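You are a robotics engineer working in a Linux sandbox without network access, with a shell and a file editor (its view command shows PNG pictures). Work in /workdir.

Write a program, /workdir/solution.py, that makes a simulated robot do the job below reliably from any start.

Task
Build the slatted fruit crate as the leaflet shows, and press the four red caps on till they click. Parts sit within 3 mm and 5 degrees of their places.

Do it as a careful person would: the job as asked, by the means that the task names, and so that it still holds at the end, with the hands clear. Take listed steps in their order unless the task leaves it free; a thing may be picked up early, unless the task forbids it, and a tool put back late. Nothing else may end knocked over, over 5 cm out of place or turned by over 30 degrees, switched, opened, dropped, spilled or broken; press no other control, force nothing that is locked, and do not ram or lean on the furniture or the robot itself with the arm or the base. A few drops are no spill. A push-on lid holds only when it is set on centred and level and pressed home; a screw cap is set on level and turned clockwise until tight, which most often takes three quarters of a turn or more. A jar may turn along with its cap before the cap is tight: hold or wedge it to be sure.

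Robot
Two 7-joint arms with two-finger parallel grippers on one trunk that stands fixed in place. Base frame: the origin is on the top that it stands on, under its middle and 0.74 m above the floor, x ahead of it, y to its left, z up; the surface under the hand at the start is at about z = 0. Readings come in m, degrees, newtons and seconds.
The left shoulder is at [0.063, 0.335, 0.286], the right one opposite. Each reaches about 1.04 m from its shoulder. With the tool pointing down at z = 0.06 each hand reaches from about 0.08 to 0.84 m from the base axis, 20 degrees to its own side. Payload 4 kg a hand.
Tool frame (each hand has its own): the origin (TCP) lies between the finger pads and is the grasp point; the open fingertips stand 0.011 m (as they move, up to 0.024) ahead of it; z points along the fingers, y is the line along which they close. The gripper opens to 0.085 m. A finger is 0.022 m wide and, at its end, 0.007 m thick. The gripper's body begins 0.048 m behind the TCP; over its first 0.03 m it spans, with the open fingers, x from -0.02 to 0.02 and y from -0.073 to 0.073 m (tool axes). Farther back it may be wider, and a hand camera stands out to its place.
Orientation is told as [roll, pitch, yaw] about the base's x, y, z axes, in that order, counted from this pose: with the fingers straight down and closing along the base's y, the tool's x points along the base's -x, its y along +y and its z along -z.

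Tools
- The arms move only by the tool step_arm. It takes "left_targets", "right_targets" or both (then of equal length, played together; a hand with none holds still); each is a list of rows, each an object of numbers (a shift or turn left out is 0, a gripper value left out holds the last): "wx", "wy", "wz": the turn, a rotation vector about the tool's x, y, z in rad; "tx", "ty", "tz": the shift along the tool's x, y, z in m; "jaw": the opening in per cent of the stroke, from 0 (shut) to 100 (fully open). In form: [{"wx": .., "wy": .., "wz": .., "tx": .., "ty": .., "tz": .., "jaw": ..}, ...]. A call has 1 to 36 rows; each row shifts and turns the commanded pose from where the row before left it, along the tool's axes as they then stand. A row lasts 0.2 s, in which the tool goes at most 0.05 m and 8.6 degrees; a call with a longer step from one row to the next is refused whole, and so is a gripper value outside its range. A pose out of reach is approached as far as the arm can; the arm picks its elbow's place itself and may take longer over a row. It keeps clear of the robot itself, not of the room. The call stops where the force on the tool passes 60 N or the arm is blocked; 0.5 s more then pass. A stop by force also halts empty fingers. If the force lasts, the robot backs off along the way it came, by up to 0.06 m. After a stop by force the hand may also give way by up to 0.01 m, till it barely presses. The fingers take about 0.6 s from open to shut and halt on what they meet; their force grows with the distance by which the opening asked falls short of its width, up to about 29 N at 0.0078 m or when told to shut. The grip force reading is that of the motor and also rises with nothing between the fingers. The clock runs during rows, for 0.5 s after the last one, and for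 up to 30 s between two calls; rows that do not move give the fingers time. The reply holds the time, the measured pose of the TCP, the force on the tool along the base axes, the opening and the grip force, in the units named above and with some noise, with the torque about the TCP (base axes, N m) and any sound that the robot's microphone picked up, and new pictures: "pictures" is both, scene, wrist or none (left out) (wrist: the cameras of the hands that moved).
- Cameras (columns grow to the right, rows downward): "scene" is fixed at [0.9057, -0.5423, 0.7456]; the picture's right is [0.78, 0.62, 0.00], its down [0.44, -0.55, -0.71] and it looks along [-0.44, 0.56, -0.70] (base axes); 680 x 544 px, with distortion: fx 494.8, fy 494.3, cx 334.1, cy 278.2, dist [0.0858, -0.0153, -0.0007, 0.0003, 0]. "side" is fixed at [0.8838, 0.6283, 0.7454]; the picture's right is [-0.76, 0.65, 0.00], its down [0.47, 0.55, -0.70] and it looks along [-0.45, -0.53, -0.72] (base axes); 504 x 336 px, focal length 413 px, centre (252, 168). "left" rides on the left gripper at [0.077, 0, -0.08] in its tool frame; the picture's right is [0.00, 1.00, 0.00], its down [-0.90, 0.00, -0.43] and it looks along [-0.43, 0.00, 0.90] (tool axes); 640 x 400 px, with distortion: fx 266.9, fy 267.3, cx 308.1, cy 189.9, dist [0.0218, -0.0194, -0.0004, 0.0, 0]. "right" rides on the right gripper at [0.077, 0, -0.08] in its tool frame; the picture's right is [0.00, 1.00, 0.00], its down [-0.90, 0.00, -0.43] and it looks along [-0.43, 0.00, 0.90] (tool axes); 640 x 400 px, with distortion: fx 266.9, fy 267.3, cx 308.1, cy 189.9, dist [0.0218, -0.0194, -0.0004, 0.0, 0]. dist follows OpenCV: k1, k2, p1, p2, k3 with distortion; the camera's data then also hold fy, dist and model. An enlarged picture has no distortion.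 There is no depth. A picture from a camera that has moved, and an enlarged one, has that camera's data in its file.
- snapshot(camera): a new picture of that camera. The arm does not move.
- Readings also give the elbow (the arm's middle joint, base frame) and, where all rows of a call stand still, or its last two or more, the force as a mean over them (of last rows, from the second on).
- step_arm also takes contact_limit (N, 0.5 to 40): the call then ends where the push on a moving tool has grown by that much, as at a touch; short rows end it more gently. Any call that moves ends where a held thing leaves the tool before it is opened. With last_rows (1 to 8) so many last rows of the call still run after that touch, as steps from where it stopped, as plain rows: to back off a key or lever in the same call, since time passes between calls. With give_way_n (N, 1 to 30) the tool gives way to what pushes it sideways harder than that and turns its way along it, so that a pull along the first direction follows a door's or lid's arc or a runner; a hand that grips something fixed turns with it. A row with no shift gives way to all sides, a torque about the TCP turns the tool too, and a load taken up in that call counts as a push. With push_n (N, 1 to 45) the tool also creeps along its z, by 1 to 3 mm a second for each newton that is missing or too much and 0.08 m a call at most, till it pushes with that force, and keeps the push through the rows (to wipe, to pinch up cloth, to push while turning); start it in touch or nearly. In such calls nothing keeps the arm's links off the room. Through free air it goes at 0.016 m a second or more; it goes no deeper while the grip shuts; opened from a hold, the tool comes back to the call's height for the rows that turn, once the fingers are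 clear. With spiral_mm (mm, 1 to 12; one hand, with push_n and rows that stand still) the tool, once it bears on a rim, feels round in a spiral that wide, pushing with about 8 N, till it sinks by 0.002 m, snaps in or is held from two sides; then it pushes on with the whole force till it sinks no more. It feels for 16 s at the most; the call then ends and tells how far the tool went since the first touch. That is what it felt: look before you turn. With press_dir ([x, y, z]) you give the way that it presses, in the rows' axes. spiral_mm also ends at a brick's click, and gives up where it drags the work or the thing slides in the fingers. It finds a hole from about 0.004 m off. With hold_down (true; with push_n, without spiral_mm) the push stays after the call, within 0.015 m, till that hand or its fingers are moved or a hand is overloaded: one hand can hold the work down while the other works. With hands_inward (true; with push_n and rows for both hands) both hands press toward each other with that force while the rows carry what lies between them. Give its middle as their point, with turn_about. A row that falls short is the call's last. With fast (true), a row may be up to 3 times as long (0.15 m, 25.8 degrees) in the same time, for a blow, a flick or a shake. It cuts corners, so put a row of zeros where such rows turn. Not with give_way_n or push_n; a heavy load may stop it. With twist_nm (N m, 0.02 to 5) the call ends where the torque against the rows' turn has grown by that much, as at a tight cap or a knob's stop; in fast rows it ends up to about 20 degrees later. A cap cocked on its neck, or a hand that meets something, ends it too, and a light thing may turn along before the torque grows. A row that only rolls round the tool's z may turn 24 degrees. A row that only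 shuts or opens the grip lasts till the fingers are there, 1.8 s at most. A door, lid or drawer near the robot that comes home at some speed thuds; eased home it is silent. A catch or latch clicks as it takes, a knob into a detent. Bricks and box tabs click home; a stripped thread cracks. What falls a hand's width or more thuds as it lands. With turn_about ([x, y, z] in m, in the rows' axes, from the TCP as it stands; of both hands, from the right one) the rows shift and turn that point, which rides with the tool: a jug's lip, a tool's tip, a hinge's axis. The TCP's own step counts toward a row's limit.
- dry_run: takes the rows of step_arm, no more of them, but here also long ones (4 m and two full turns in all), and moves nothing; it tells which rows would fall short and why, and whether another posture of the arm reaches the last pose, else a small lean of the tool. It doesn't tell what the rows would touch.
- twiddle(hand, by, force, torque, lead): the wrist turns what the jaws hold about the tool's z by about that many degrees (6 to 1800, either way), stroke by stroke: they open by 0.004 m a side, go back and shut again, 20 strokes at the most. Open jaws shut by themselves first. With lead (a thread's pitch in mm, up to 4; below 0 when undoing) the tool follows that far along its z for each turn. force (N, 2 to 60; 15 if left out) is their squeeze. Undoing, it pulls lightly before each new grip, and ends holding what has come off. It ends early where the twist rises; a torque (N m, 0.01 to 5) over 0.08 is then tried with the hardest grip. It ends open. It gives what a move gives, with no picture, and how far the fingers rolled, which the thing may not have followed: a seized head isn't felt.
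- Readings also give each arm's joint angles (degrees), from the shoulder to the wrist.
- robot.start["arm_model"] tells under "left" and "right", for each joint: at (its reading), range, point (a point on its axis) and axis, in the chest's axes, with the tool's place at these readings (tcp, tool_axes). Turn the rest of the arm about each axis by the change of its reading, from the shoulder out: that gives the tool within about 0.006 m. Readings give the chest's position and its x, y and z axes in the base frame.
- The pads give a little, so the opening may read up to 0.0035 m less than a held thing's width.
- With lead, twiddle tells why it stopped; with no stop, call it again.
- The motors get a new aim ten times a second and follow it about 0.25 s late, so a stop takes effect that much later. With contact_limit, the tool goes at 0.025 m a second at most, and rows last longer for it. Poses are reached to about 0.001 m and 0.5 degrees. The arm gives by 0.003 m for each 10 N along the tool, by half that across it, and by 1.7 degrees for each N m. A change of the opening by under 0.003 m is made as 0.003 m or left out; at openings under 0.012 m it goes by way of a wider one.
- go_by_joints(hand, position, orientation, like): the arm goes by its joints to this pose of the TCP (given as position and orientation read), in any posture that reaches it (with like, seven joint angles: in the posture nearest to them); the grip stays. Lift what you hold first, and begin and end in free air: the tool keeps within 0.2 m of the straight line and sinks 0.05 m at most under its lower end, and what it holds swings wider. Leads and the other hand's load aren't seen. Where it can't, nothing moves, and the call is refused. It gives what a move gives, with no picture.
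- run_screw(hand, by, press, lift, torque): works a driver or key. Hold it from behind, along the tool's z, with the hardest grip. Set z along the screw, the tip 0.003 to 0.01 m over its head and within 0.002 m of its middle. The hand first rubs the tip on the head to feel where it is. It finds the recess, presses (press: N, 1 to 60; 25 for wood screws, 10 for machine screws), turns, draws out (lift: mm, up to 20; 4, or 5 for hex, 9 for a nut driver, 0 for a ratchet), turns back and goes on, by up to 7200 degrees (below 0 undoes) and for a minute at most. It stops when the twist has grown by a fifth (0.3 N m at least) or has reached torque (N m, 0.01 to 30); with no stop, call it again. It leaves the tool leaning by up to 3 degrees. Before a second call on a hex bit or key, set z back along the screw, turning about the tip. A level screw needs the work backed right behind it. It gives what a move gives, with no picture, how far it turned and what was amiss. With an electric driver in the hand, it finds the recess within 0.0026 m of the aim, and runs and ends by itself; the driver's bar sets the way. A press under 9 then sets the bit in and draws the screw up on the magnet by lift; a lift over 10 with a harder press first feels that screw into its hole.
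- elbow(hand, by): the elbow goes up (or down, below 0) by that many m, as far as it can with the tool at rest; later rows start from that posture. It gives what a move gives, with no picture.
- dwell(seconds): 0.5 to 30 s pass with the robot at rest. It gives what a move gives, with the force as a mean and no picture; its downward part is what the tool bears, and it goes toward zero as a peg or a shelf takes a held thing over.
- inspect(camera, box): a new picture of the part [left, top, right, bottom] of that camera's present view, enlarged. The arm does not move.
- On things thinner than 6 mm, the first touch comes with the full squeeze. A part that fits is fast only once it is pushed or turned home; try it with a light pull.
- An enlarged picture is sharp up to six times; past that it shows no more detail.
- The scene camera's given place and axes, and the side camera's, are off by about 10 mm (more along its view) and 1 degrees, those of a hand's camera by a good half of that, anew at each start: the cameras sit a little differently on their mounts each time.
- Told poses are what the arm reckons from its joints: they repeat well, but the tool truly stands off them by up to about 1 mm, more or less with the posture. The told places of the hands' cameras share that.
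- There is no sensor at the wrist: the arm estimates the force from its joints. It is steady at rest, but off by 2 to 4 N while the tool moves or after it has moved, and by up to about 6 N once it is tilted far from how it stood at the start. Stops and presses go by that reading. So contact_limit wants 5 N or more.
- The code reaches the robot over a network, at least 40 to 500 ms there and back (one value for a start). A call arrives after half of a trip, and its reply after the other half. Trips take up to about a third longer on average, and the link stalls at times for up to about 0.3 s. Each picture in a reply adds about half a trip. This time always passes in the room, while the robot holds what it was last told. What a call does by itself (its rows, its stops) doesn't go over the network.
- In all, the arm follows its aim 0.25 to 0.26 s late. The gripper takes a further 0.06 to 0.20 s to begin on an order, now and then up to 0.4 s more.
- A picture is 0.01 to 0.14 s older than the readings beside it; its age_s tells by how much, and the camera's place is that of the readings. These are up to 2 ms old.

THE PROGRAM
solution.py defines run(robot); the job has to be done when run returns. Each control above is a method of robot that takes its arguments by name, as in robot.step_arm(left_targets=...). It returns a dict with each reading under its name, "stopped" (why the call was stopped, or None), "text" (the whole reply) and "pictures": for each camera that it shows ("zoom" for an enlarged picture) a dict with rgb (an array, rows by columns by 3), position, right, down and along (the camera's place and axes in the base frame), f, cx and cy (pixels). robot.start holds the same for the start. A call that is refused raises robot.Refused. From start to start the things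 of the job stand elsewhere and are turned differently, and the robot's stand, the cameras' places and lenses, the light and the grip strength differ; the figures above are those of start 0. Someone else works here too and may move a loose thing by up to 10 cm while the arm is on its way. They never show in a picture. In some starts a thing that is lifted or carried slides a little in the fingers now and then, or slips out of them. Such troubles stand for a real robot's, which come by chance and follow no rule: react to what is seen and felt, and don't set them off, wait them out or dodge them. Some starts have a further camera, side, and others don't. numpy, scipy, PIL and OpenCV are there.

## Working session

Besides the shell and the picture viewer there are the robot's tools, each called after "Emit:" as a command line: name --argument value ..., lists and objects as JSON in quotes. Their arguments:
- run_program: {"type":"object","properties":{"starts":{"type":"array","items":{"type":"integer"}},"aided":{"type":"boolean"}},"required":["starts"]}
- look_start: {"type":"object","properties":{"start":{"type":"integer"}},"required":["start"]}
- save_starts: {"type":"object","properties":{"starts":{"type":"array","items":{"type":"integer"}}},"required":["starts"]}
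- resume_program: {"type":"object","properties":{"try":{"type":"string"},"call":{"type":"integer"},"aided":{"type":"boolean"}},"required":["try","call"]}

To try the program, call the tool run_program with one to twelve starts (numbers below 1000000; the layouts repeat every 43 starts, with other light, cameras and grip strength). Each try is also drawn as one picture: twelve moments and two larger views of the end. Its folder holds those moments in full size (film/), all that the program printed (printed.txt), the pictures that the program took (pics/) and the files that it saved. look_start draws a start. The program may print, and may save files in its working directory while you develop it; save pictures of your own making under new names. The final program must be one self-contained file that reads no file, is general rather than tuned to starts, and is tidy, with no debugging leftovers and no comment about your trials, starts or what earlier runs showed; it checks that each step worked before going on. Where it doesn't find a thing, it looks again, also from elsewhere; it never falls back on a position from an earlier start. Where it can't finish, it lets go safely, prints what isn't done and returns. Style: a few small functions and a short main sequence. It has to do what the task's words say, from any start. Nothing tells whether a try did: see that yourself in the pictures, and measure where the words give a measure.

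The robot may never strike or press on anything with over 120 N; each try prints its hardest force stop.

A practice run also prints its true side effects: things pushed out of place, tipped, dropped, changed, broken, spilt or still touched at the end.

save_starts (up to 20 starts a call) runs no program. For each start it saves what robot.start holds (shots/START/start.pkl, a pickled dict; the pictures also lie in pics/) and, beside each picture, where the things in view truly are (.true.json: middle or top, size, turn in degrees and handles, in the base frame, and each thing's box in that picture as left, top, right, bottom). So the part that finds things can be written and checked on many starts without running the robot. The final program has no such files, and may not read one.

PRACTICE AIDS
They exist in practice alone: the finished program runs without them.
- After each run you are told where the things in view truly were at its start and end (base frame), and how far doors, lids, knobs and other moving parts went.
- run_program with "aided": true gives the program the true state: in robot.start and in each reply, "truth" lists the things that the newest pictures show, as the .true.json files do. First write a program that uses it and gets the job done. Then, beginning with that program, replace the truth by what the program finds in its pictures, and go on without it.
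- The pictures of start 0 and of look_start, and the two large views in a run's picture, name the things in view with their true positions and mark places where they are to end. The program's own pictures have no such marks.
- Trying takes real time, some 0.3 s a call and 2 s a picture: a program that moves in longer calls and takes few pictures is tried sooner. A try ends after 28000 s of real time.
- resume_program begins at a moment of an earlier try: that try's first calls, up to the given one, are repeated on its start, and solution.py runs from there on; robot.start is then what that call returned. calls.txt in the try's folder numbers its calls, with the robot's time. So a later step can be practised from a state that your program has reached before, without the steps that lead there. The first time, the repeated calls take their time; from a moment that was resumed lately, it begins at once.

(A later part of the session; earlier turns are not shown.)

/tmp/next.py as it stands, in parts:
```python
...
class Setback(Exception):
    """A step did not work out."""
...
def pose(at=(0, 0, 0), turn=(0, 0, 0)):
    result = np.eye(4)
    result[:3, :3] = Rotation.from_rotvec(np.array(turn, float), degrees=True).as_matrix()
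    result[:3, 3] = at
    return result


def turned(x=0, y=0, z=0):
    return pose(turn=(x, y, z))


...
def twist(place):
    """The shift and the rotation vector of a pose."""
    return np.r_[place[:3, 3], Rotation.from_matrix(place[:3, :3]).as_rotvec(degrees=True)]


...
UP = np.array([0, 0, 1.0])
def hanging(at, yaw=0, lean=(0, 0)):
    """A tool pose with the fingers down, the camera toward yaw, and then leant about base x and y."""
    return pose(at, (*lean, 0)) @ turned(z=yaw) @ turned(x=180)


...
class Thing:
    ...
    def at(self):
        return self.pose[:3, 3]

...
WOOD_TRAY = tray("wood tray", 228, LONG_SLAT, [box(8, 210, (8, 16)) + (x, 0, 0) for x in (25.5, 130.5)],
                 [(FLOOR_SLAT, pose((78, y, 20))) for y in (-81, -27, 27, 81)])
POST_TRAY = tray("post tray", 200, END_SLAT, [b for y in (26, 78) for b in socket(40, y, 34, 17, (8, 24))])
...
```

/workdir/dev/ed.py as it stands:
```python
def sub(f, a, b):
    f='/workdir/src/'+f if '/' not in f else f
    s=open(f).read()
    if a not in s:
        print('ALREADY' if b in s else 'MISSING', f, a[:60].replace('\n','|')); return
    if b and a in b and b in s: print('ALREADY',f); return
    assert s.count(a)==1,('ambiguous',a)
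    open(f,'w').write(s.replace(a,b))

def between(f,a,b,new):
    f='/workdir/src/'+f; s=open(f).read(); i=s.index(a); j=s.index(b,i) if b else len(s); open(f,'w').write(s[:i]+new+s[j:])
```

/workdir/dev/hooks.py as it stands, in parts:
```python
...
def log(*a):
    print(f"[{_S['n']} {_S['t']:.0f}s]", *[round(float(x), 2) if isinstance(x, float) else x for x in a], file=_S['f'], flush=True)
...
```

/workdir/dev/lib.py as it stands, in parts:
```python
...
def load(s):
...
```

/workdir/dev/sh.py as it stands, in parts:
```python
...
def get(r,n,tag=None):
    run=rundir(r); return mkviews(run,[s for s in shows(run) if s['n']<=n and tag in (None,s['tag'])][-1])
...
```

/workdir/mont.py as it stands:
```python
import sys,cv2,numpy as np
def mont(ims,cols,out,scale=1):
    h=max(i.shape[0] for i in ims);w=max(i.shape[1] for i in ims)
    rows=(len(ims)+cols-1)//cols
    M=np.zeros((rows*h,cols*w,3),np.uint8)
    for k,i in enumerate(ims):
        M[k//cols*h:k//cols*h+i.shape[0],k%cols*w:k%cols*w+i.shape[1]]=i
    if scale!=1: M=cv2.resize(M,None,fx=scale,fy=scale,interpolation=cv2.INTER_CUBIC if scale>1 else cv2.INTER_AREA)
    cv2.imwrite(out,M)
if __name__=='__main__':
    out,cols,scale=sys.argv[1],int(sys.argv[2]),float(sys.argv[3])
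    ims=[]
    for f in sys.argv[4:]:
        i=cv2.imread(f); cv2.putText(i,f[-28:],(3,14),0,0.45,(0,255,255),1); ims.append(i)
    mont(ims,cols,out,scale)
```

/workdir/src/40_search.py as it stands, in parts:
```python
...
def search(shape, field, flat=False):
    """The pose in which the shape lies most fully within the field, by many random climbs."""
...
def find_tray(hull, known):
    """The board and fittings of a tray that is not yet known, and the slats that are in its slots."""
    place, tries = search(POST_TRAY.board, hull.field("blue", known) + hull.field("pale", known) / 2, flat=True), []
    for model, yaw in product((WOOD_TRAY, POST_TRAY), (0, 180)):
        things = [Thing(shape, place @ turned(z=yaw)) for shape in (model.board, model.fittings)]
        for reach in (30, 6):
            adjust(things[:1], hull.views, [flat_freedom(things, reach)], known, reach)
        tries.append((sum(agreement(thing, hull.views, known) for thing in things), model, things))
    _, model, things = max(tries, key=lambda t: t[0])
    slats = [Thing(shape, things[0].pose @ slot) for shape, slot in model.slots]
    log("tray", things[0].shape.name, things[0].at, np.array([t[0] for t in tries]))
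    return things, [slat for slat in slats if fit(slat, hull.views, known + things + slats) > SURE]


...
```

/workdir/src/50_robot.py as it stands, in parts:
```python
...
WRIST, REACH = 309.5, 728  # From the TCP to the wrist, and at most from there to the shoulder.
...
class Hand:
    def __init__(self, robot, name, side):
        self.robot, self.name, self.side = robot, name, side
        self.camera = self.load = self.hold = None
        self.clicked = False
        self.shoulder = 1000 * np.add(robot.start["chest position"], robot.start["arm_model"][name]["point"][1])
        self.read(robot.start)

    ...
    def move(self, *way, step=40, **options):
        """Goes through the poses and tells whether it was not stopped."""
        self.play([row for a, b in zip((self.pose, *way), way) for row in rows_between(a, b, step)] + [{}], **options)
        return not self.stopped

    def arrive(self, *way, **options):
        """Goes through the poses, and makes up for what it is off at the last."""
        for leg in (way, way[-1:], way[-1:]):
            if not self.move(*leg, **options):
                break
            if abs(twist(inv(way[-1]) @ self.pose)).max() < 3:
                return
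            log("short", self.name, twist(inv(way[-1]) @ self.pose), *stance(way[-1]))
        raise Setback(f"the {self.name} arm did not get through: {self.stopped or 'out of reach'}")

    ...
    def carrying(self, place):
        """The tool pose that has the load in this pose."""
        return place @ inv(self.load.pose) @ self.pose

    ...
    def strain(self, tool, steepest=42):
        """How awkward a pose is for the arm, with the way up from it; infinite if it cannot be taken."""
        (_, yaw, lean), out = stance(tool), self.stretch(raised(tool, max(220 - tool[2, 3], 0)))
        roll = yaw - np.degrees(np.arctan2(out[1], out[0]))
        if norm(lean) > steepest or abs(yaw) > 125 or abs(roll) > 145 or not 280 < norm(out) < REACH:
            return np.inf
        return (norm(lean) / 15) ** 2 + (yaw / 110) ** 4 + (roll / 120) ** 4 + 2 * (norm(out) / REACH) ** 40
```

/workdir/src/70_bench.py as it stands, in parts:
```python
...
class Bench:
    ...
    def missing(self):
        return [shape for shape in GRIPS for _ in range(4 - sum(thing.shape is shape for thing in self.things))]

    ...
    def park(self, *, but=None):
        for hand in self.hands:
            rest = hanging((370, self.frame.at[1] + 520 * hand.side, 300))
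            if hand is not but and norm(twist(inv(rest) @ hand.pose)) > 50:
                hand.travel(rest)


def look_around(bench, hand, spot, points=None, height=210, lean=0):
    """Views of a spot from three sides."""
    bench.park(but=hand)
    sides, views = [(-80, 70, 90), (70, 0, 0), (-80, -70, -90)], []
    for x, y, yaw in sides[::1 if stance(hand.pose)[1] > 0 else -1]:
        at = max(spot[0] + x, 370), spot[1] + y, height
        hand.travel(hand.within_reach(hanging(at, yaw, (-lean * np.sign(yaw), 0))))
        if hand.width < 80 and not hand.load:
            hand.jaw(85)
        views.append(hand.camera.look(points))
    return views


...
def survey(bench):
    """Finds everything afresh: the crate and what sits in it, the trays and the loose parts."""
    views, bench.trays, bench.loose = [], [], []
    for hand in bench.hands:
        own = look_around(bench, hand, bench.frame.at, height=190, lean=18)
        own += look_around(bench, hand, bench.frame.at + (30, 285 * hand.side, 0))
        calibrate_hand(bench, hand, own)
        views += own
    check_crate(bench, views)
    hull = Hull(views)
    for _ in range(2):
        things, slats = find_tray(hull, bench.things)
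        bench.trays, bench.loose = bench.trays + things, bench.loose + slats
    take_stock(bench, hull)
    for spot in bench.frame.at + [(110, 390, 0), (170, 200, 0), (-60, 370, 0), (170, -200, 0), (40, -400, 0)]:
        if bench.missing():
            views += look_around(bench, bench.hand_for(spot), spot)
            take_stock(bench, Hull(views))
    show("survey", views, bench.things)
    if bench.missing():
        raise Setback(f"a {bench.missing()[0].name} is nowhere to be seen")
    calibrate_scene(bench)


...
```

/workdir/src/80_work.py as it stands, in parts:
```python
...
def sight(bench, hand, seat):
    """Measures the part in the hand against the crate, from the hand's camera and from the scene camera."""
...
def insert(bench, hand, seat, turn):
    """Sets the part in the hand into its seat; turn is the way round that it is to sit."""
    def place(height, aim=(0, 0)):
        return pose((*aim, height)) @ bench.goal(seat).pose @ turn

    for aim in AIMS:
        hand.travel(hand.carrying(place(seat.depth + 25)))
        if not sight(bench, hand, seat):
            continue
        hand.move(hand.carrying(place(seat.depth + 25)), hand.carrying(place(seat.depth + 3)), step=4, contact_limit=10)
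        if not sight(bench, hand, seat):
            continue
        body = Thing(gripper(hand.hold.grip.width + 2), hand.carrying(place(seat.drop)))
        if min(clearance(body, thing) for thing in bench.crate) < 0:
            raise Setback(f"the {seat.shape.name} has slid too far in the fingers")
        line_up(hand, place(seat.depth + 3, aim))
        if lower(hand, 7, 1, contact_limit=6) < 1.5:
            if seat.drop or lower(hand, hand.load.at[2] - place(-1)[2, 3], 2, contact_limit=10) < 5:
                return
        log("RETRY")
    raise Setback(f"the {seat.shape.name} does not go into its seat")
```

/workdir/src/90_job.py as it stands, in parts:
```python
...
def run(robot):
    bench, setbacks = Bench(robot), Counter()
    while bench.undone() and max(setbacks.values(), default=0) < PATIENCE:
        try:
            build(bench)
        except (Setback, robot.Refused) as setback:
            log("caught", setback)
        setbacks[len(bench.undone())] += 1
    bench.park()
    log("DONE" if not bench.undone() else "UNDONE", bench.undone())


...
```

```bash
cd /workdir; d=runs/021_start10; awk '$1>=63 && $1<=70 {print $1,$2,$3,$4,$5,$6,$7,$8, "|", $16,$17,$18,"|",$22,$23,$24}' $d/joints.txt; sed -n 63,70p $d/calls.txt; awk '$5>112 {print $1,$2,$3,$4,$5,$6,$7,$8, "|", $16,$17,$18,"|",$22,$23,$24}' $d/joints.txt;  awk '$8<-80 {print $1,$2,$3,$4,$5,$6,$7,$8, "|", $16,$17,$18,"|",$22,$23,$24}' $d/joints.txt | head
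```

```text
63 17.0 25.5 9.8 92.4 -4.8 62.1 -96.0 | 0.5145 0.2458 0.2095 | 0.236 0.2821 0.6651
64 -14.4 3.8 5.6 103.9 -0.2 72.3 19.8 | 0.3699 0.4395 0.3005 | 0.0861 0.3421 0.706
65 -2.3 18.3 16.1 103.1 -4.4 59.0 -70.0 | 0.4485 0.4366 0.2148 | 0.1931 0.3409 0.6849
66 -2.5 18.3 16.1 103.1 -4.6 59.1 -69.8 | 0.4486 0.4363 0.2151 | 0.1931 0.3409 0.6849
67 -2.5 18.2 16.0 103.1 -4.7 59.1 -69.5 | 0.4484 0.4362 0.2152 | 0.1931 0.3409 0.6849
68 -18.7 4.9 4.8 105.6 -3.8 71.2 24.4 | 0.3635 0.4398 0.2859 | 0.093 0.3471 0.705
69 -16.4 3.8 3.5 103.9 -0.1 72.2 19.8 | 0.3699 0.44 0.3006 | 0.086 0.3429 0.7061
70 4.0 32.1 13.1 81.8 -7.3 67.1 -79.8 | 0.5693 0.3647 0.2084 | 0.2841 0.3199 0.6419
63 245.1 s step_arm
64 249.1 s step_arm
65 253.1 s step_arm
66 254.5 s step_arm
67 255.9 s step_arm
68 259.9 s step_arm
69 261.3 s step_arm
70 265.3 s step_arm
10 0.4 8.1 -8.5 117.9 1.7 53.7 80.3 | 0.3707 0.2862 0.209 | 0.118 0.335 0.7029
12 12.0 9.8 34.1 117.0 -6.5 55.0 -64.7 | 0.3702 0.4262 0.2097 | 0.135 0.3211 0.7
19 32.2 12.0 29.7 113.8 -7.2 55.7 -88.9 | 0.4013 0.2844 0.2103 | 0.14 0.287 0.697
41 42.4 19.7 66.4 113.9 -21.1 59.3 -56.4 | 0.4056 0.3826 0.2098 | 0.175 0.2369 0.6802
43 52.7 16.0 57.8 114.8 -15.9 57.6 -77.1 | 0.3988 0.2919 0.2088 | 0.1401 0.2391 0.6888
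52 36.9 8.2 31.3 118.5 -5.0 54.5 -93.0 | 0.3698 0.2782 0.2095 | 0.1139 0.297 0.7018
54 37.2 9.6 24.7 116.4 -4.6 55.3 -99.9 | 0.3725 0.241 0.2102 | 0.121 0.2912 0.6999
81 -7.9 8.6 -16.8 117.4 3.2 54.4 79.3 | 0.3706 0.2916 0.2102 | 0.12 0.344 0.702
83 0.7 9.3 22.1 116.6 -4.5 54.5 -66.4 | 0.3704 0.4314 0.2098 | 0.1301 0.3352 0.7009
13 53.3 32.0 18.9 82.2 -10.8 67.5 -122.8 | 0.4385 -0.0108 0.2111 | 0.1991 0.1532 0.6419
19 32.2 12.0 29.7 113.8 -7.2 55.7 -88.9 | 0.4013 0.2844 0.2103 | 0.14 0.287 0.697
24 70.0 37.9 49.7 82.8 -29.4 72.8 -107.6 | 0.4406 -0.0104 0.2096 | 0.1571 0.086 0.615
37 73.8 40.8 58.5 82.9 -35.2 75.9 -103.0 | 0.44 -0.0094 0.2108 | 0.1459 0.0641 0.601
48 68.5 36.5 46.3 83.4 -27.4 71.3 -109.6 | 0.4393 -0.01 0.2094 | 0.1598 0.096 0.621
52 36.9 8.2 31.3 118.5 -5.0 54.5 -93.0 | 0.3698 0.2782 0.2095 | 0.1139 0.297 0.7018
54 37.2 9.6 24.7 116.4 -4.6 55.3 -99.9 | 0.3725 0.241 0.2102 | 0.121 0.2912 0.6999
59 56.8 32.7 25.1 82.2 -14.4 68.3 -119.8 | 0.4394 -0.0105 0.2108 | 0.1909 0.1409 0.6379
63 17.0 25.5 9.8 92.4 -4.8 62.1 -96.0 | 0.5145 0.2458 0.2095 | 0.236 0.2821 0.6651
76 21.8 19.5 13.0 101.9 -4.7 59.2 -97.2 | 0.4605 0.2446 0.2107 | 0.1939 0.2829 0.6821
```

```bash
cd /workdir; cat > dev/x2.py <<'EOF'
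def run(robot):
    print(robot.start['text'][:520])
    r = robot.step_arm(left_targets=[{}, {}], pictures="both")
    print(r['left_ft_force'], r['left_moment'], list(r['pictures']))
EOF
./mk dev/x2.py
```

```text
(no output)
```

Emit:
resume_program --try "021_start10" --call 67

```text
start 10: the program ran to its end; ended at 257 s after 1 calls; force stops 0; side effects: none; picture: runs/022_start10/film.png
truly, at the start (base frame, m): crate bottom frame middle [0.516, -0.079, 0.01], turned 86.0 degrees; floor slat middle [0.623, -0.456, 0.02], turned 90.0 degrees; corner post middle [0.585, 0.102, 0.062], turned 90.0 degrees; long side slat middle [0.51, -0.375, 0.028], turned 90.0 degrees; green end slat middle [0.51, 0.18, 0.028], turned 90.0 degrees; floor slat middle [0.623, -0.402, 0.02], turned 90.0 degrees; corner post middle [0.675, 0.308, 0.052], turned 79.0 degrees; long side slat middle [0.475, -0.375, 0.028], turned 90.0 degrees; green end slat middle [0.475, 0.18, 0.028], turned 90.0 degrees; floor slat middle [0.623, -0.348, 0.02], turned 90.0 degrees; corner post middle [0.544, 0.204, 0.06], turned 53.0 degrees; long side slat middle [0.44, -0.375, 0.028], turned 90.0 degrees; green end slat middle [0.44, 0.18, 0.028], turned 90.0 degrees; floor slat middle [0.623, -0.294, 0.02], turned 90.0 degrees; corner post middle [0.592, 0.298, 0.052], turned -178.0 degrees; long side slat middle [0.405, -0.375, 0.028], turned 90.0 degrees
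truly, at the end (base frame, m): crate bottom frame middle [0.516, -0.079, 0.01], turned 86.0 degrees; floor slat middle [0.623, -0.456, 0.02], turned 90.0 degrees; corner post middle [0.585, 0.102, 0.062], turned 90.0 degrees; long side slat middle [0.51, -0.375, 0.028], turned 90.0 degrees; green end slat middle [0.51, 0.18, 0.028], turned 90.0 degrees; floor slat middle [0.623, -0.402, 0.02], turned 90.0 degrees; corner post middle [0.675, 0.308, 0.052], turned 79.0 degrees; long side slat middle [0.475, -0.375, 0.028], turned 90.0 degrees; green end slat middle [0.475, 0.18, 0.028], turned 90.0 degrees; floor slat middle [0.623, -0.348, 0.02], turned 90.0 degrees; corner post middle [0.544, 0.204, 0.06], turned 53.0 degrees; long side slat middle [0.44, -0.375, 0.028], turned 90.0 degrees; green end slat middle [0.44, 0.18, 0.028], turned 90.0 degrees; floor slat middle [0.623, -0.294, 0.02], turned 90.0 degrees; corner post middle [0.592, 0.298, 0.052], turned -178.0 degrees; long side slat middle [0.405, -0.375, 0.028], turned 90.0 degrees
t: 255.9
left_position: [0.4483, 0.4363, 0.2154]
left_orientation: [0.0, 1.0, -90.3]
left_ft_force: [2.6, 2.3, 25.8]
left_mean force: [2.77, 2.05, 25.68]
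left_moment: [2.06, 0.46, -0.36]
left_width: 0.0853
left_gripper_force: 0.2
left_joint angles: [-2.5, 18.2, 16.0, 103.1, -4.7, 59.1, -69.5]
left_elbow: [0.1933, 0.3409, 0.6851]
right_position: [0.3699, -0.6, 0.2998]
right_orientation: [0.2, -0.1, -179.7]
right_ft_force: [-0.9, 1.1, -1.4]
right_mean force: [-0.9, 1.07, -1.48]
right_moment: [-0.12, 0.17, 0.01]
right
[2.4, 2.3, 25.8] [2.07, 0.43, -0.37] ['scene', 'left']
```

```bash
cd /workdir; ls runs/022_start10/pics; python3 mont.py v/a.png 3 1 runs/022_start10/pics/*.png
```

```text
097_left.json
097_left.png
097_scene.json
097_scene.png
```

View /workdir/v/a.png

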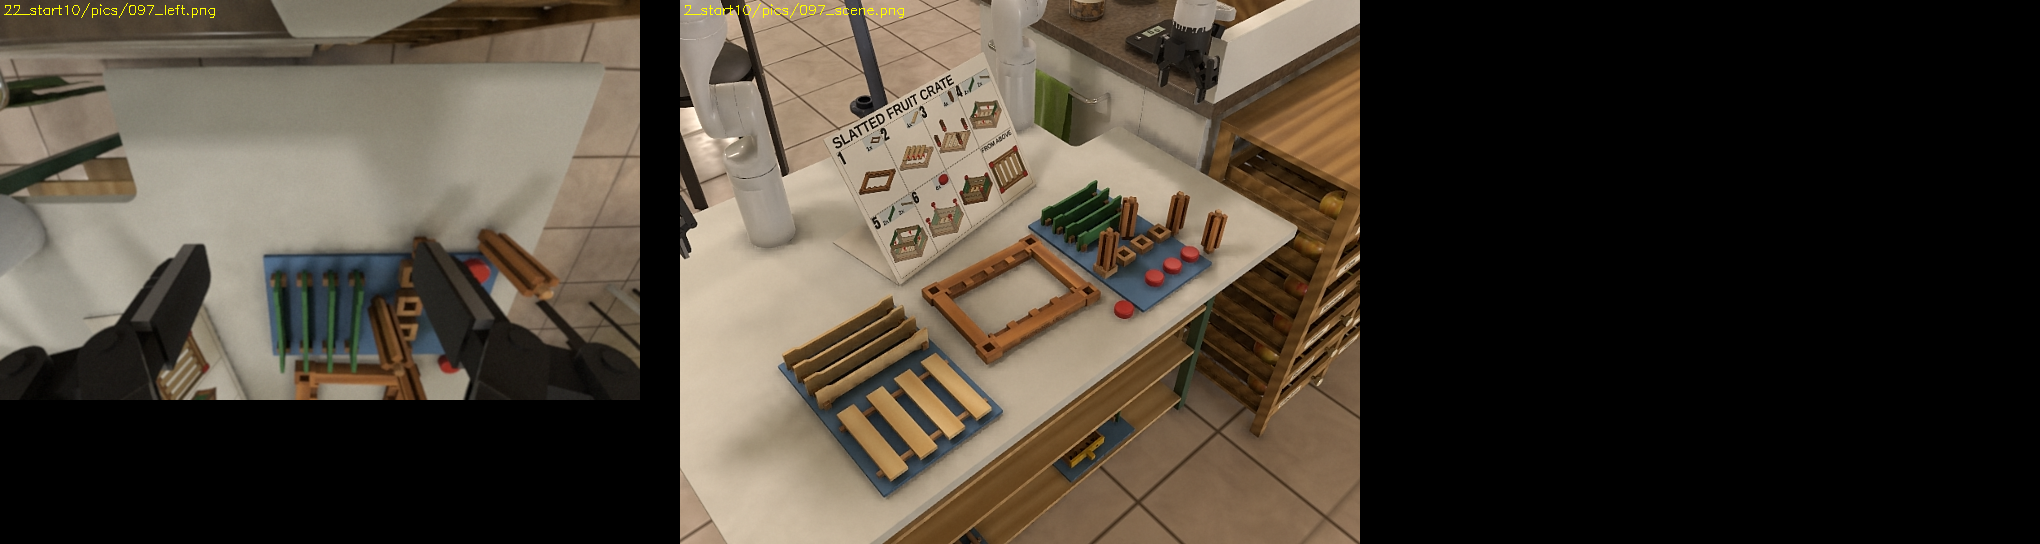

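```bash
cd /workdir; python3 - <<'EOF'
import cv2, numpy as np
ims=[]
for n in (10,0,1,2,5,13,17,22):
    im=cv2.imread(f'shots/{n}/pics/000_scene.png')
    ims.append(cv2.resize(im[:240,400:],None,fx=1.6,fy=1.6))
cv2.imwrite('v/a.png',np.vstack([np.hstack(ims[:4]),np.hstack(ims[4:])]))
import pickle, json
for n in range(30):
    t=json.load(open(f'shots/{n}/pics/000_scene.true.json'))
    t=t if isinstance(t,list) else t.get('things')
    f=[x for x in t if 'frame' in x['name']][0]['centre']
    l=[x['centre'] for x in t if 'long' in x['name']]; g=[x['centre'] for x in t if 'green' in x['name']]
    print(n, f[:2], 'frame-mid %.0f'%(1000*(f[1]-(l[0][1]+g[0][1])/2)), 'fx-rack %.0f'%(1000*(f[0]-max(x[0] for x in l))), end=' | ')
EOF
```

```text
0 [0.461, 0.019] frame-mid 16 fx-rack 1 | 1 [0.443, 0.01] frame-mid 6 fx-rack -6 | 2 [0.466, -0.052] frame-mid -2 fx-rack 6 | 3 [0.495, -0.084] frame-mid 7 fx-rack 37 | 4 [0.502, -0.139] frame-mid 10 fx-rack -3 | 5 [0.555, 0.006] frame-mid 3 fx-rack 45 | 6 [0.47, -0.069] frame-mid 23 fx-rack -29 | 7 [0.446, -0.097] frame-mid 1 fx-rack -14 | 8 [0.498, -0.046] frame-mid 2 fx-rack -12 | 9 [0.464, 0.072] frame-mid 18 fx-rack -44 | 10 [0.516, -0.079] frame-mid 19 fx-rack 6 | 11 [0.5, -0.04] frame-mid 2 fx-rack -3 | 12 [0.541, 0.029] frame-mid -24 fx-rack 31 | 13 [0.444, -0.076] frame-mid -26 fx-rack -5 | 14 [0.511, -0.158] frame-mid -7 fx-rack 4 | 15 [0.429, 0.01] frame-mid 13 fx-rack -31 | 16 [0.562, -0.058] frame-mid -11 fx-rack 52 | 17 [0.513, -0.15] frame-mid -3 fx-rack 3 | 18 [0.535, 0.002] frame-mid -1 fx-rack 25 | 19 [0.487, -0.029] frame-mid 18 fx-rack -23 | 20 [0.488, -0.129] frame-mid 18 fx-rack -22 | 21 [0.448, -0.088] frame-mid 10 fx-rack -12 | 22 [0.532, 0.051] frame-mid 4 fx-rack 22 | 23 [0.523, 0.042] frame-mid -11 fx-rack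 13 | 24 [0.547, -0.047] frame-mid 3 fx-rack 49 | 25 [0.546, 0.018] frame-mid -34 fx-rack 36 | 26 [0.489, -0.038] frame-mid 10 fx-rack -21 | 27 [0.51, 0.056] frame-mid 3 fx-rack 50 | 28 [0.523, -0.037] frame-mid 11 fx-rack 13 | 29 [0.476, 0.03] frame-mid 27 fx-rack -34 | 
```

View /workdir/v/a.png

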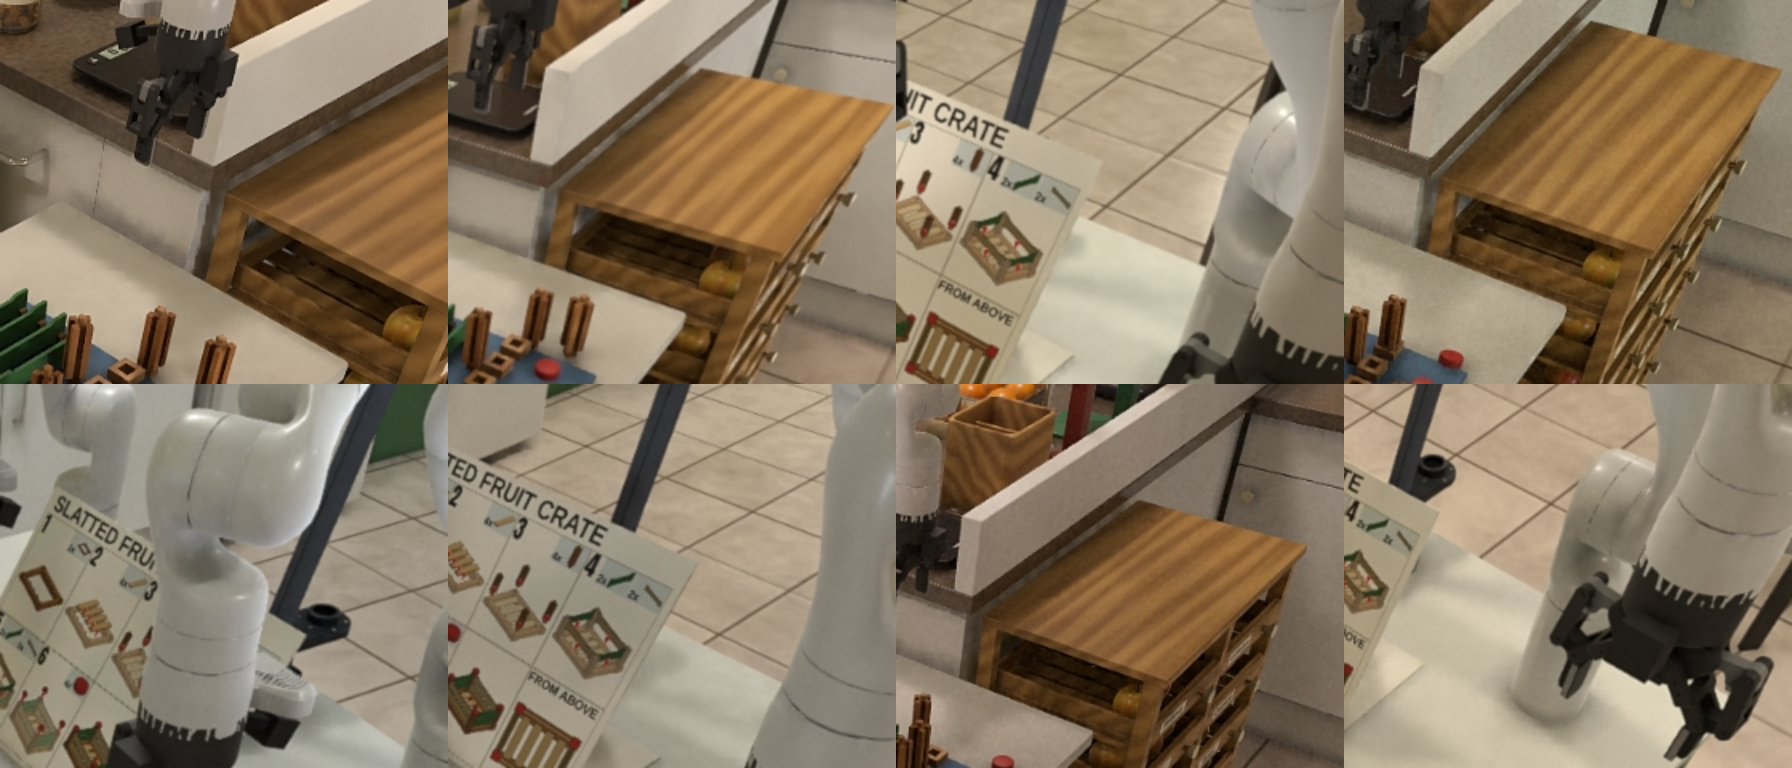

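```bash
cd /workdir; ./L 018_start8 767 767 | grep -E "check (8|9|1[0-9]) " ; ./L 018_start8 730 760 | grep -E "check (8|9) "; echo; ./L 018_start4 752 775 "line_up|check"; echo; ./L 018_start7 266 310 "line_up|check"; echo;  ./L 018_start8 300 325 "line_up|check"; for s in 9 10 12; do ./L 016_start$s | grep -B4 -m1 "slipped" | cut -c1-150; done
```

```text
[767] check 8 0.87 [0.69 -0.34 0.45 0.61 0.33 0.22]
[767] check 9 0.95 [-0.23 0.4 0.26 -0.27 0.28 0.03]
[767] check 10 0.98 [-0.63 0.33 1.18 -1.69 -0.09 0.13]
[767] check 11 0.95 [-0.86 -0.09 0.42 1.05 -0.01 -0.26]
[767] check 12 0.74 [-0.08 1.81 0.09 4.67 0.21 0.05]
[767] check 13 0.87 [0.26 0.49 -0. -1.83 0.12 -0.18]
[767] check 14 0.95 [-0.73 0.41 0.64 -1.11 0.01 -0.09]
[767] check 15 0.9 [-0.1 -0.12 0.33 1. 0.27 -0.31]
[767] check 16 0.95 [0.11 0.73 0.24 -0.23 -0.5 -0.06]
[767] check 17 0.96 [0.21 0.46 0.07 -0.49 -0.53 -0.09]
[767] check 18 0.97 [-0.31 0.17 0.16 0.11 0.13 0.06]
[750] check 8 0.98 [0.69 -0.45 0.94 0.5 0.32 0.17]
[750] check 9 0.96 [-0.22 0.62 0.97 -0.04 0.14 0.01]

[752] grasp cap [660.29 195.57 14.53] 0.88
[754] jaw left 35.6 [0.3 1.2 0.2]
[759] sight cap slip [1.14 0.1 0.26 -0. -0.98 0. ] [0.84 0.82 0.73 0.2 ]
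[762] sight cap slip [2.11 0.08 0.84 0. -4.55 -0. ] [0.84 0.82 0.71 0.4 ]
[765] lower 7 [-0.07 0.07 -2.13] [-0.1 0.1 3.4]
[765] RETRY
[769] sight cap slip [1.31 0.16 0.48 0. -1.98 -0. ] [0.91 0.89 0.8 0.33]
[772] sight cap slip [1.42 0.15 0.19 0.03 -1.31 -0. ] [0.85 0.82 0.75 0. ]

[269] grasp post [648.15 260.13 60.3 ] 0.9
[271] jaw left 26.0 [-1.2 0.8 3.6]
[276] sight post slip [0.53 0.15 -0.37 -0.34 -0.08 -0.02] [0.92 0.98 0.95 0.95]
[279] sight post slip [0.1 0.17 2.49 -0.35 -0.47 -0.04] [0.84 0.92 0.94 0.93]
[281] reply stopped in row 9 (left hand): contact
[281] lower 7 [0.56 -0.24 -3.56] [-0.9 0.6 0.7]
[281] RETRY
[285] sight post slip [0.23 0.18 2.36 -0.27 -0.48 -0.05] [0.94 0.98 0.94 0.93]
[288] sight post slip [0.22 0.25 2.32 -0.31 -0.52 -0.07] [0.84 0.95 0.96 0.94]
[291] lower 7 [-0.38 0.09 0.74] [-0.1 0.4 1.7]
[292] lower 10.36 [0.76 -0.06 -1.12] [-0.5 -0.9 4.5]
[308] recognise green slat 0.95 [355.56 179.24 27.54] [0. 0. 1.]
[308] plan 8 0.14 [('right', 18, ([355.65, 181.29, 46.98]), 89.88, ([-0.1 , 0.24])), ('right', 18, ([440.13, 17.31, 59.44]), 4.27, ([-0., 0.]))]

[304] sight post slip [0.55 0.13 -0.54 -0.05 -0.08 0. ] [0.79 0.97 0.93 0.98]
[307] sight post slip [0.4 0.16 -0.2 -0.1 -0.1 -0. ] [0.82 0.96 0.88 0.97]
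[314] lower 7 [0.3 -0.22 -1.9 ] [-1.2 0. 2.4]
[314] RETRY
[318] sight post slip [0.44 0.13 -0.53 -0.09 -0.05 -0.01] [0.8 0.96 0.92 0.98]
[321] sight post slip [0.34 0.14 -0.26 -0.11 -0.06 -0.01] [0.85 0.94 0.89 0.97]
[322] lower 7 [0.1 0.1 0.3] [-0.1 0.3 -1.8]
[323] lower 10.28 [0.71 -0.03 -1.78] [-0.1 0.1 1.5]
[297] grasp green slat [651.98 50.64 20.83] 0.98
[299] jaw left 6.1 [0.7 0.8 1.5]
[300] set_down green slat [651.33 50.69 20.02] 70
[302] reply stopped in row 19 (left hand): the held thing left the tool
[303] SETBACK the green slat slipped out of the fingers
[293] grasp green slat [473.78 180.05 28.49] 0.94
[295] jaw right 6.0 [1.3 2.1 0.3]
[296] set_down green slat [564.53 -639.7 20.29] 70
[297] reply stopped in row 23 (right hand): the held thing left the tool heard: thud
[298] SETBACK the green slat slipped out of the fingers
[457] plan 12 1.41 [('left', 18, ([473.51, 327.88, 47.53]), -89.84, ([0.04, -0.19])), ('left', 18, ([654.35, 43.6 , 99.77]), -82.25, ([-0.15, 0.22]))]
[461] grasp green slat [473.29 330.36 28.31] 0.98
[463] jaw left 6.1 [0.6 0.3 1. ]
[464] reply stopped in row 10 (left hand): the held thing left the tool
[465] SETBACK the green slat slipped out of the fingers
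```

```bash
cd /workdir; cat dev/sh.py dev/t9.py dev/t6.py
```

```text
"""sh.py run n [n ...] : overlays of the shows made at these call numbers -> v/a.png"""
exec(open('/workdir/dev/lib.py').read())
def shows(run):
    f=open(run+'/shows.pkl','rb')
    while True:
        try: yield pickle.load(f)
        except EOFError: return
def rundir(r): return sorted(glob.glob('/workdir/runs/*'+r))[-1]
def picmap(run):
    ns=[int(l.split()[0]) for l in open(run+'/calls.txt') if 'inspect' in l]
    return dict(zip(ns,sorted(glob.glob(run+'/pics/*_zoom.png'),key=lambda f:int(os.path.basename(f).split('_')[0]))))
def mkviews(run,s):
    pm=picmap(run); V=[]
    for n,P,white,state in s['views']:
        j=json.load(open(pm[n][:-3]+'json')); pic=dict(rgb=cv2.imread(pm[n])[...,::-1],f=j.get('f',j.get('fx')),cx=j['cx'],cy=j['cy'])
        V.append(View(pic,P,white,[Thing(gripper(round(w),b),p) for p,w,b in state]))
    return V,[Thing(SH[n],p) for n,p in s['things']],[Thing(SH[n],p) for n,p in s['others']]
def get(r,n,tag=None):
    run=rundir(r); return mkviews(run,[s for s in shows(run) if s['n']<=n and tag in (None,s['tag'])][-1])
def sheet(ims,cols,out='/workdir/v/a.png',scale=1):
    h=max(i.shape[0] for i in ims);w=max(i.shape[1] for i in ims);rows=[]
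    for k in range(0,len(ims),cols):
        r=ims[k:k+cols];h=max(i.shape[0] for i in r);R=np.zeros((h,w*cols,3),np.uint8)
        for c,i in enumerate(r):R[:i.shape[0],c*w:c*w+i.shape[1]]=i
        rows.append(R)
    cv2.imwrite(out,cv2.resize(np.vstack(rows),None,fx=scale,fy=scale,interpolation=cv2.INTER_AREA))
if __name__=='__main__' and sys.argv[0].endswith('sh.py'):
    ims=[]
    for n in sys.argv[2:]:
        V,T,O=get(sys.argv[1],int(n))
        for v in V:
            im=overlay(v,T,1,O); cv2.putText(im,n,(4,16),0,.6,(0,255,255),2); ims.append(im)
    sheet(ims,min(len(ims),int(os.environ.get('C',2))),scale=float(os.environ.get('S',1)))
def mkbench(r,n):
    """a Bench as known at the last full show up to call n"""
    run=rundir(r); s=[s for s in shows(run) if s['n']<=n and len(s['things'])+len(s['others'])>20][-1]
    T=[Thing(SH[k],p) for k,p in s['things']+s['others']]
    b=Bench.__new__(Bench); st=Stub(int(run.split('start')[-1])%43); b.hands=[Hand(st,'right',-1),Hand(st,'left',1)]
    b.frame=[t for t in T if t.shape is FRAME][0]; b.trays=[t for t in T if 'tray' in t.shape.name]; b.fitted={}; b.loose=[]; b.clicked={}
    for t in T:
        if t.shape in GRIPS:
            k=[k for k,seat in enumerate(SEATS) if sits(b,t,seat)]
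            if k: b.fitted[k[0]]=t
            else: b.loose.append(t)
    return b
def pplan(p,goal):
    return p and (round(float(p.cost),1),p.part.at,[(h.hand.name,h.opening,round(float(h.cost),1),brief(t.pose@h.grip.pose)) for h,t in ((p.first,p.part),(p.last,goal))])
exec(open('/workdir/dev/sh.py').read())
for a in sys.argv[1:]:
    r,n=a.split(':'); b=mkbench(r,int(n)); k=b.undone()[0]; seat=SEATS[k]; goal=Thing(seat.shape,raised(b.goal(seat).pose,seat.drop))
    parts=[p for p in b.loose if p.shape is seat.shape]
    print(a,k,goal.at,'over goal',[t.shape.name for t in lying_over(goal,b.loose,3)],'ends',len(holds(b.hands,goal,b.obstacles)))
    for p in parts: print('  ',p.at,p.pose[:3,2],[t.shape.name for t in lying_over(p,b.loose)],len(holds(b.hands,p,b.obstacles)),pplan(best_plan(b.hands,p,goal,b.obstacles),goal))
exec(open('/workdir/dev/sh.py').read())
V,T,O=get(sys.argv[1],int(sys.argv[2]),'survey')
for t in T: print(t.shape.name,twist(t.pose),round(agreement(t,V,T),2))
sheet([overlay(V[int(k)],T) for k in sys.argv[3:]],2)
```

```bash
cd /workdir; python3 - <<'EOF'
import re,glob,json
for d in sorted(glob.glob('runs/018_start*')):
    n=int(d.split('start')[1]); t=json.load(open(f'shots/{n}/pics/000_scene.true.json')); t=t if isinstance(t,list) else t.get('things')
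    fy=1000*[x for x in t if 'frame' in x['name']][0]['centre'][1]
    R=[];L=[]
    for l in open(d+'/log.txt'):
        if ' plan ' in l:
            for h,p,lean in re.findall(r"\('(\w+)', \d+, array\(\[([^\]]*)\]\), [^,]*, array\(\[([^\]]*)\]",l):
                y=float(p.split(',')[1])-fy; lx=float(lean.split(',')[0]); (R if h=='right' else L).append((round(y),round(y-5.2*lx)))
    print(n,'right max',max(R),max(r[1] for r in R),'left min',min(L),min(r[1] for r in L),'left max',max(L))
EOF
export OMP_NUM_THREADS=1; python3 dev/t9.py 018_start10:743 018_start11:848; python3 dev/t6.py 018_start11 664 9 10 11 7 | grep tray
```

```text
0 right max (74, 74) 74 left min (-128, -128) -128 left max (390, 389)
1 right max (75, 75) 75 left min (-115, -115) -115 left max (385, 384)
10 right max (261, 261) 261 left min (-118, -71) -110 left max (387, 387)
11 right max (192, 192) 192 left min (-115, -115) -115 left max (459, 411)
12 right max (102, 94) 94 left min (-102, -102) -102 left max (442, 499)
3 right max (303, 346) 346 left min (-121, -121) -121 left max (402, 402)
4 right max (279, 278) 278 left min (-115, -69) -69 left max (397, 397)
5 right max (191, 185) 185 left min (-119, -119) -119 left max (400, 403)
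6 right max (251, 252) 252 left min (-113, -113) -113 left max (325, 286)
7 right max (278, 279) 279 left min (-121, -121) -121 left max (388, 449)
8 right max (75, 75) 75 left min (-116, -116) -116 left max (383, 409)
9 right max (75, 75) 75 left min (-121, -121) -121 left max (375, 382)
018_start10:743 16 [ 595.99 -199.77  108.  ] over goal [] ends 12
   [678.79  55.01   6.5 ] [0.05 0.   1.  ] [] 0 None
018_start11:848 16 [413.46  74.42 108.  ] over goal [] ends 14
   [664.49 110.8    6.25] [ 0.05 -0.05  1.  ] [] 0 None
wood tray [ 537.67 -314.83   -0.     -0.      0.     -0.7 ] 0.85
wood tray fittings [ 537.67 -314.83   -0.     -0.      0.     -0.7 ] 0.66
wood tray [543.86 178.65  -0.    -0.    -0.    -0.02] 0.4
wood tray fittings [543.86 178.65  -0.    -0.    -0.    -0.02] 0.07
```

View /workdir/v/a.png

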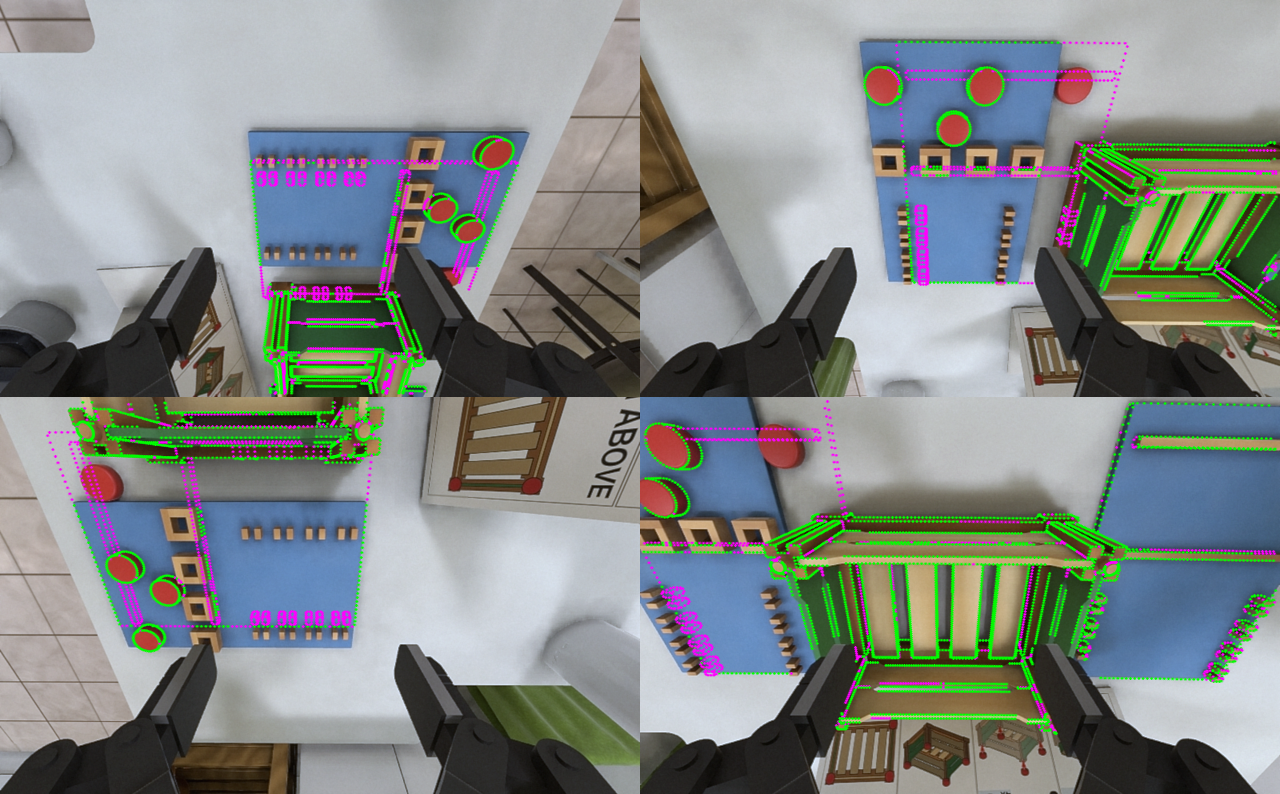

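```bash
cd /workdir; python3 - <<'EOF'
import sys; sys.path.insert(0,'dev')
from ed import sub
sub('src/40_search.py', """    for model, yaw in product((WOOD_TRAY, POST_TRAY), (0, 180)):
        things = [Thing(shape, place @ turned(z=yaw)) for shape in (model.board, model.fittings)]
""", """    for y, model, yaw in product((0, 45, -45), (WOOD_TRAY, POST_TRAY), (0, 180)):
        things = [Thing(shape, place @ pose((0, y, 0), yaw * UP)) for shape in (model.board, model.fittings)]
""")
sub('src/40_search.py', """for thing in things), model, things))
""", """for thing in things), model, things))
        if tries[-1][0] > 1.15:
            break
""")
sub('src/70_bench.py', "hanging((370, self.frame.at[1] + 520 * hand.side, 300))", "hanging((450, self.frame.at[1] + 510 * hand.side, 420))")
sub('src/70_bench.py', """        at = max(spot[0] + x, 370), spot[1] + y, height
""", """        at = max(spot[0] + x, 370), np.clip(spot[1] + y, span.min(), span.max()), height
""")
sub('src/70_bench.py', """    sides, views = [(-80, 70, 90), (70, 0, 0), (-80, -70, -90)], []
""", """    sides, views = [(-80, 70, 90), (70, 0, 0), (-80, -70, -90)], []
    span = bench.frame.at[1] + hand.side * np.array([-330, 440])
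""")
sub('src/70_bench.py', '"""Views of a spot from three sides."""', '"""Views of a spot from three sides, clear of the leaflet, the other hand and the furniture."""')
sub('src/70_bench.py', """    if bench.missing():
        raise Setback(f"a {bench.missing()[0].name} is nowhere to be seen")
    calibrate_scene""", """    log("MISSING" if bench.missing() else "all found", [shape.name for shape in bench.missing()])
    calibrate_scene""")
sub('src/50_robot.py', "            if not self.move(*leg, **options):\n", "            if not self.move(*leg, **options) or norm(self.force) > 15:\n")
sub('src/50_robot.py', """f"the {self.name} arm did not get through: {self.stopped or 'out of reach'}\"""", """f"the {self.name} arm did not get through\"""")
sub('src/50_robot.py', "        self.clicked = False\n", "        self.clicked, self.mishaps = False, []\n")
sub('src/50_robot.py', """        return (norm(lean) / 15) ** 2 + (yaw / 110) ** 4 + (roll / 120) ** 4 + 2 * (norm(out) / REACH) ** 40
""", """        offs = [twist(inv(tool) @ mishap) for mishap in self.mishaps]
        failed = sum(norm(off[:2]) < 20 and norm(off[3:]) < 20 for off in offs)
        return (norm(lean) / 15) ** 2 + (yaw / 110) ** 4 + (roll / 120) ** 4 + 2 * (norm(out) / REACH) ** 40 + 5 * failed
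""")
sub('src/90_job.py', """            log("caught", setback)
""", """            log("caught", setback)
            for hand in bench.hands:
                hand.mishaps.append(hand.pose)
""")
sub('src/80_work.py', """        hand.move(hand.carrying(place(seat.depth + 25)), hand.carrying(place(seat.depth + 3)), step=4, contact_limit=10)
        if not sight(bench, hand, seat):
            continue
""", """        hand.move(hand.carrying(place(seat.depth + 25)), hand.carrying(place(seat.depth + 3)), step=4, contact_limit=10)
        if not sight(bench, hand, seat) or abs(twist(inv(place(seat.depth + 3)) @ hand.load.pose)[2:5]).max() > 2.5:
            log("AGAIN")
            continue
""")
EOF
for d in runs/018_start*; do ./L $(basename $d) 0 9999 zzz | grep -A1 sight | grep -B1 line_up | grep -v '^--' | paste - - | sed "s|^|$(basename $d) |"; done > /tmp/lu.txt; python3 - <<'EOF'
import re, numpy as np, collections
D=collections.defaultdict(list)
for l in open('/tmp/lu.txt'):
    k=re.search('sight (.*) slip',l)[1]; v=np.array(re.search(r'line_up \S+ \[([^\]]*)',l)[1].split(),float); D[k].append(abs(v))
np.set_printoptions(precision=1,suppress=True)
for k,v in D.items(): print(k,len(v),np.percentile(v,90,axis=0),np.max(v,0))
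EOF
```

```text
floor slat 48 [0.6 0.5 0.6 0.3 0.2 0.3] [0.8 0.6 0.9 0.5 0.4 0.5]
post 49 [0.5 0.5 0.9 0.3 0.4 0.3] [0.6 0.7 3.2 0.5 0.6 0.4]
green slat 44 [0.5 0.6 0.8 0.3 0.3 0.3] [0.8 0.9 4.4 0.5 0.5 0.4]
long slat 44 [0.7 0.5 0.6 0.4 0.5 0.4] [1.  0.8 0.9 0.5 1.2 0.5]
cap 46 [0.8 0.7 1.1 3.8 4.1 0.3] [ 1.4  1.   4.1  5.2 10.7  0.4]
```

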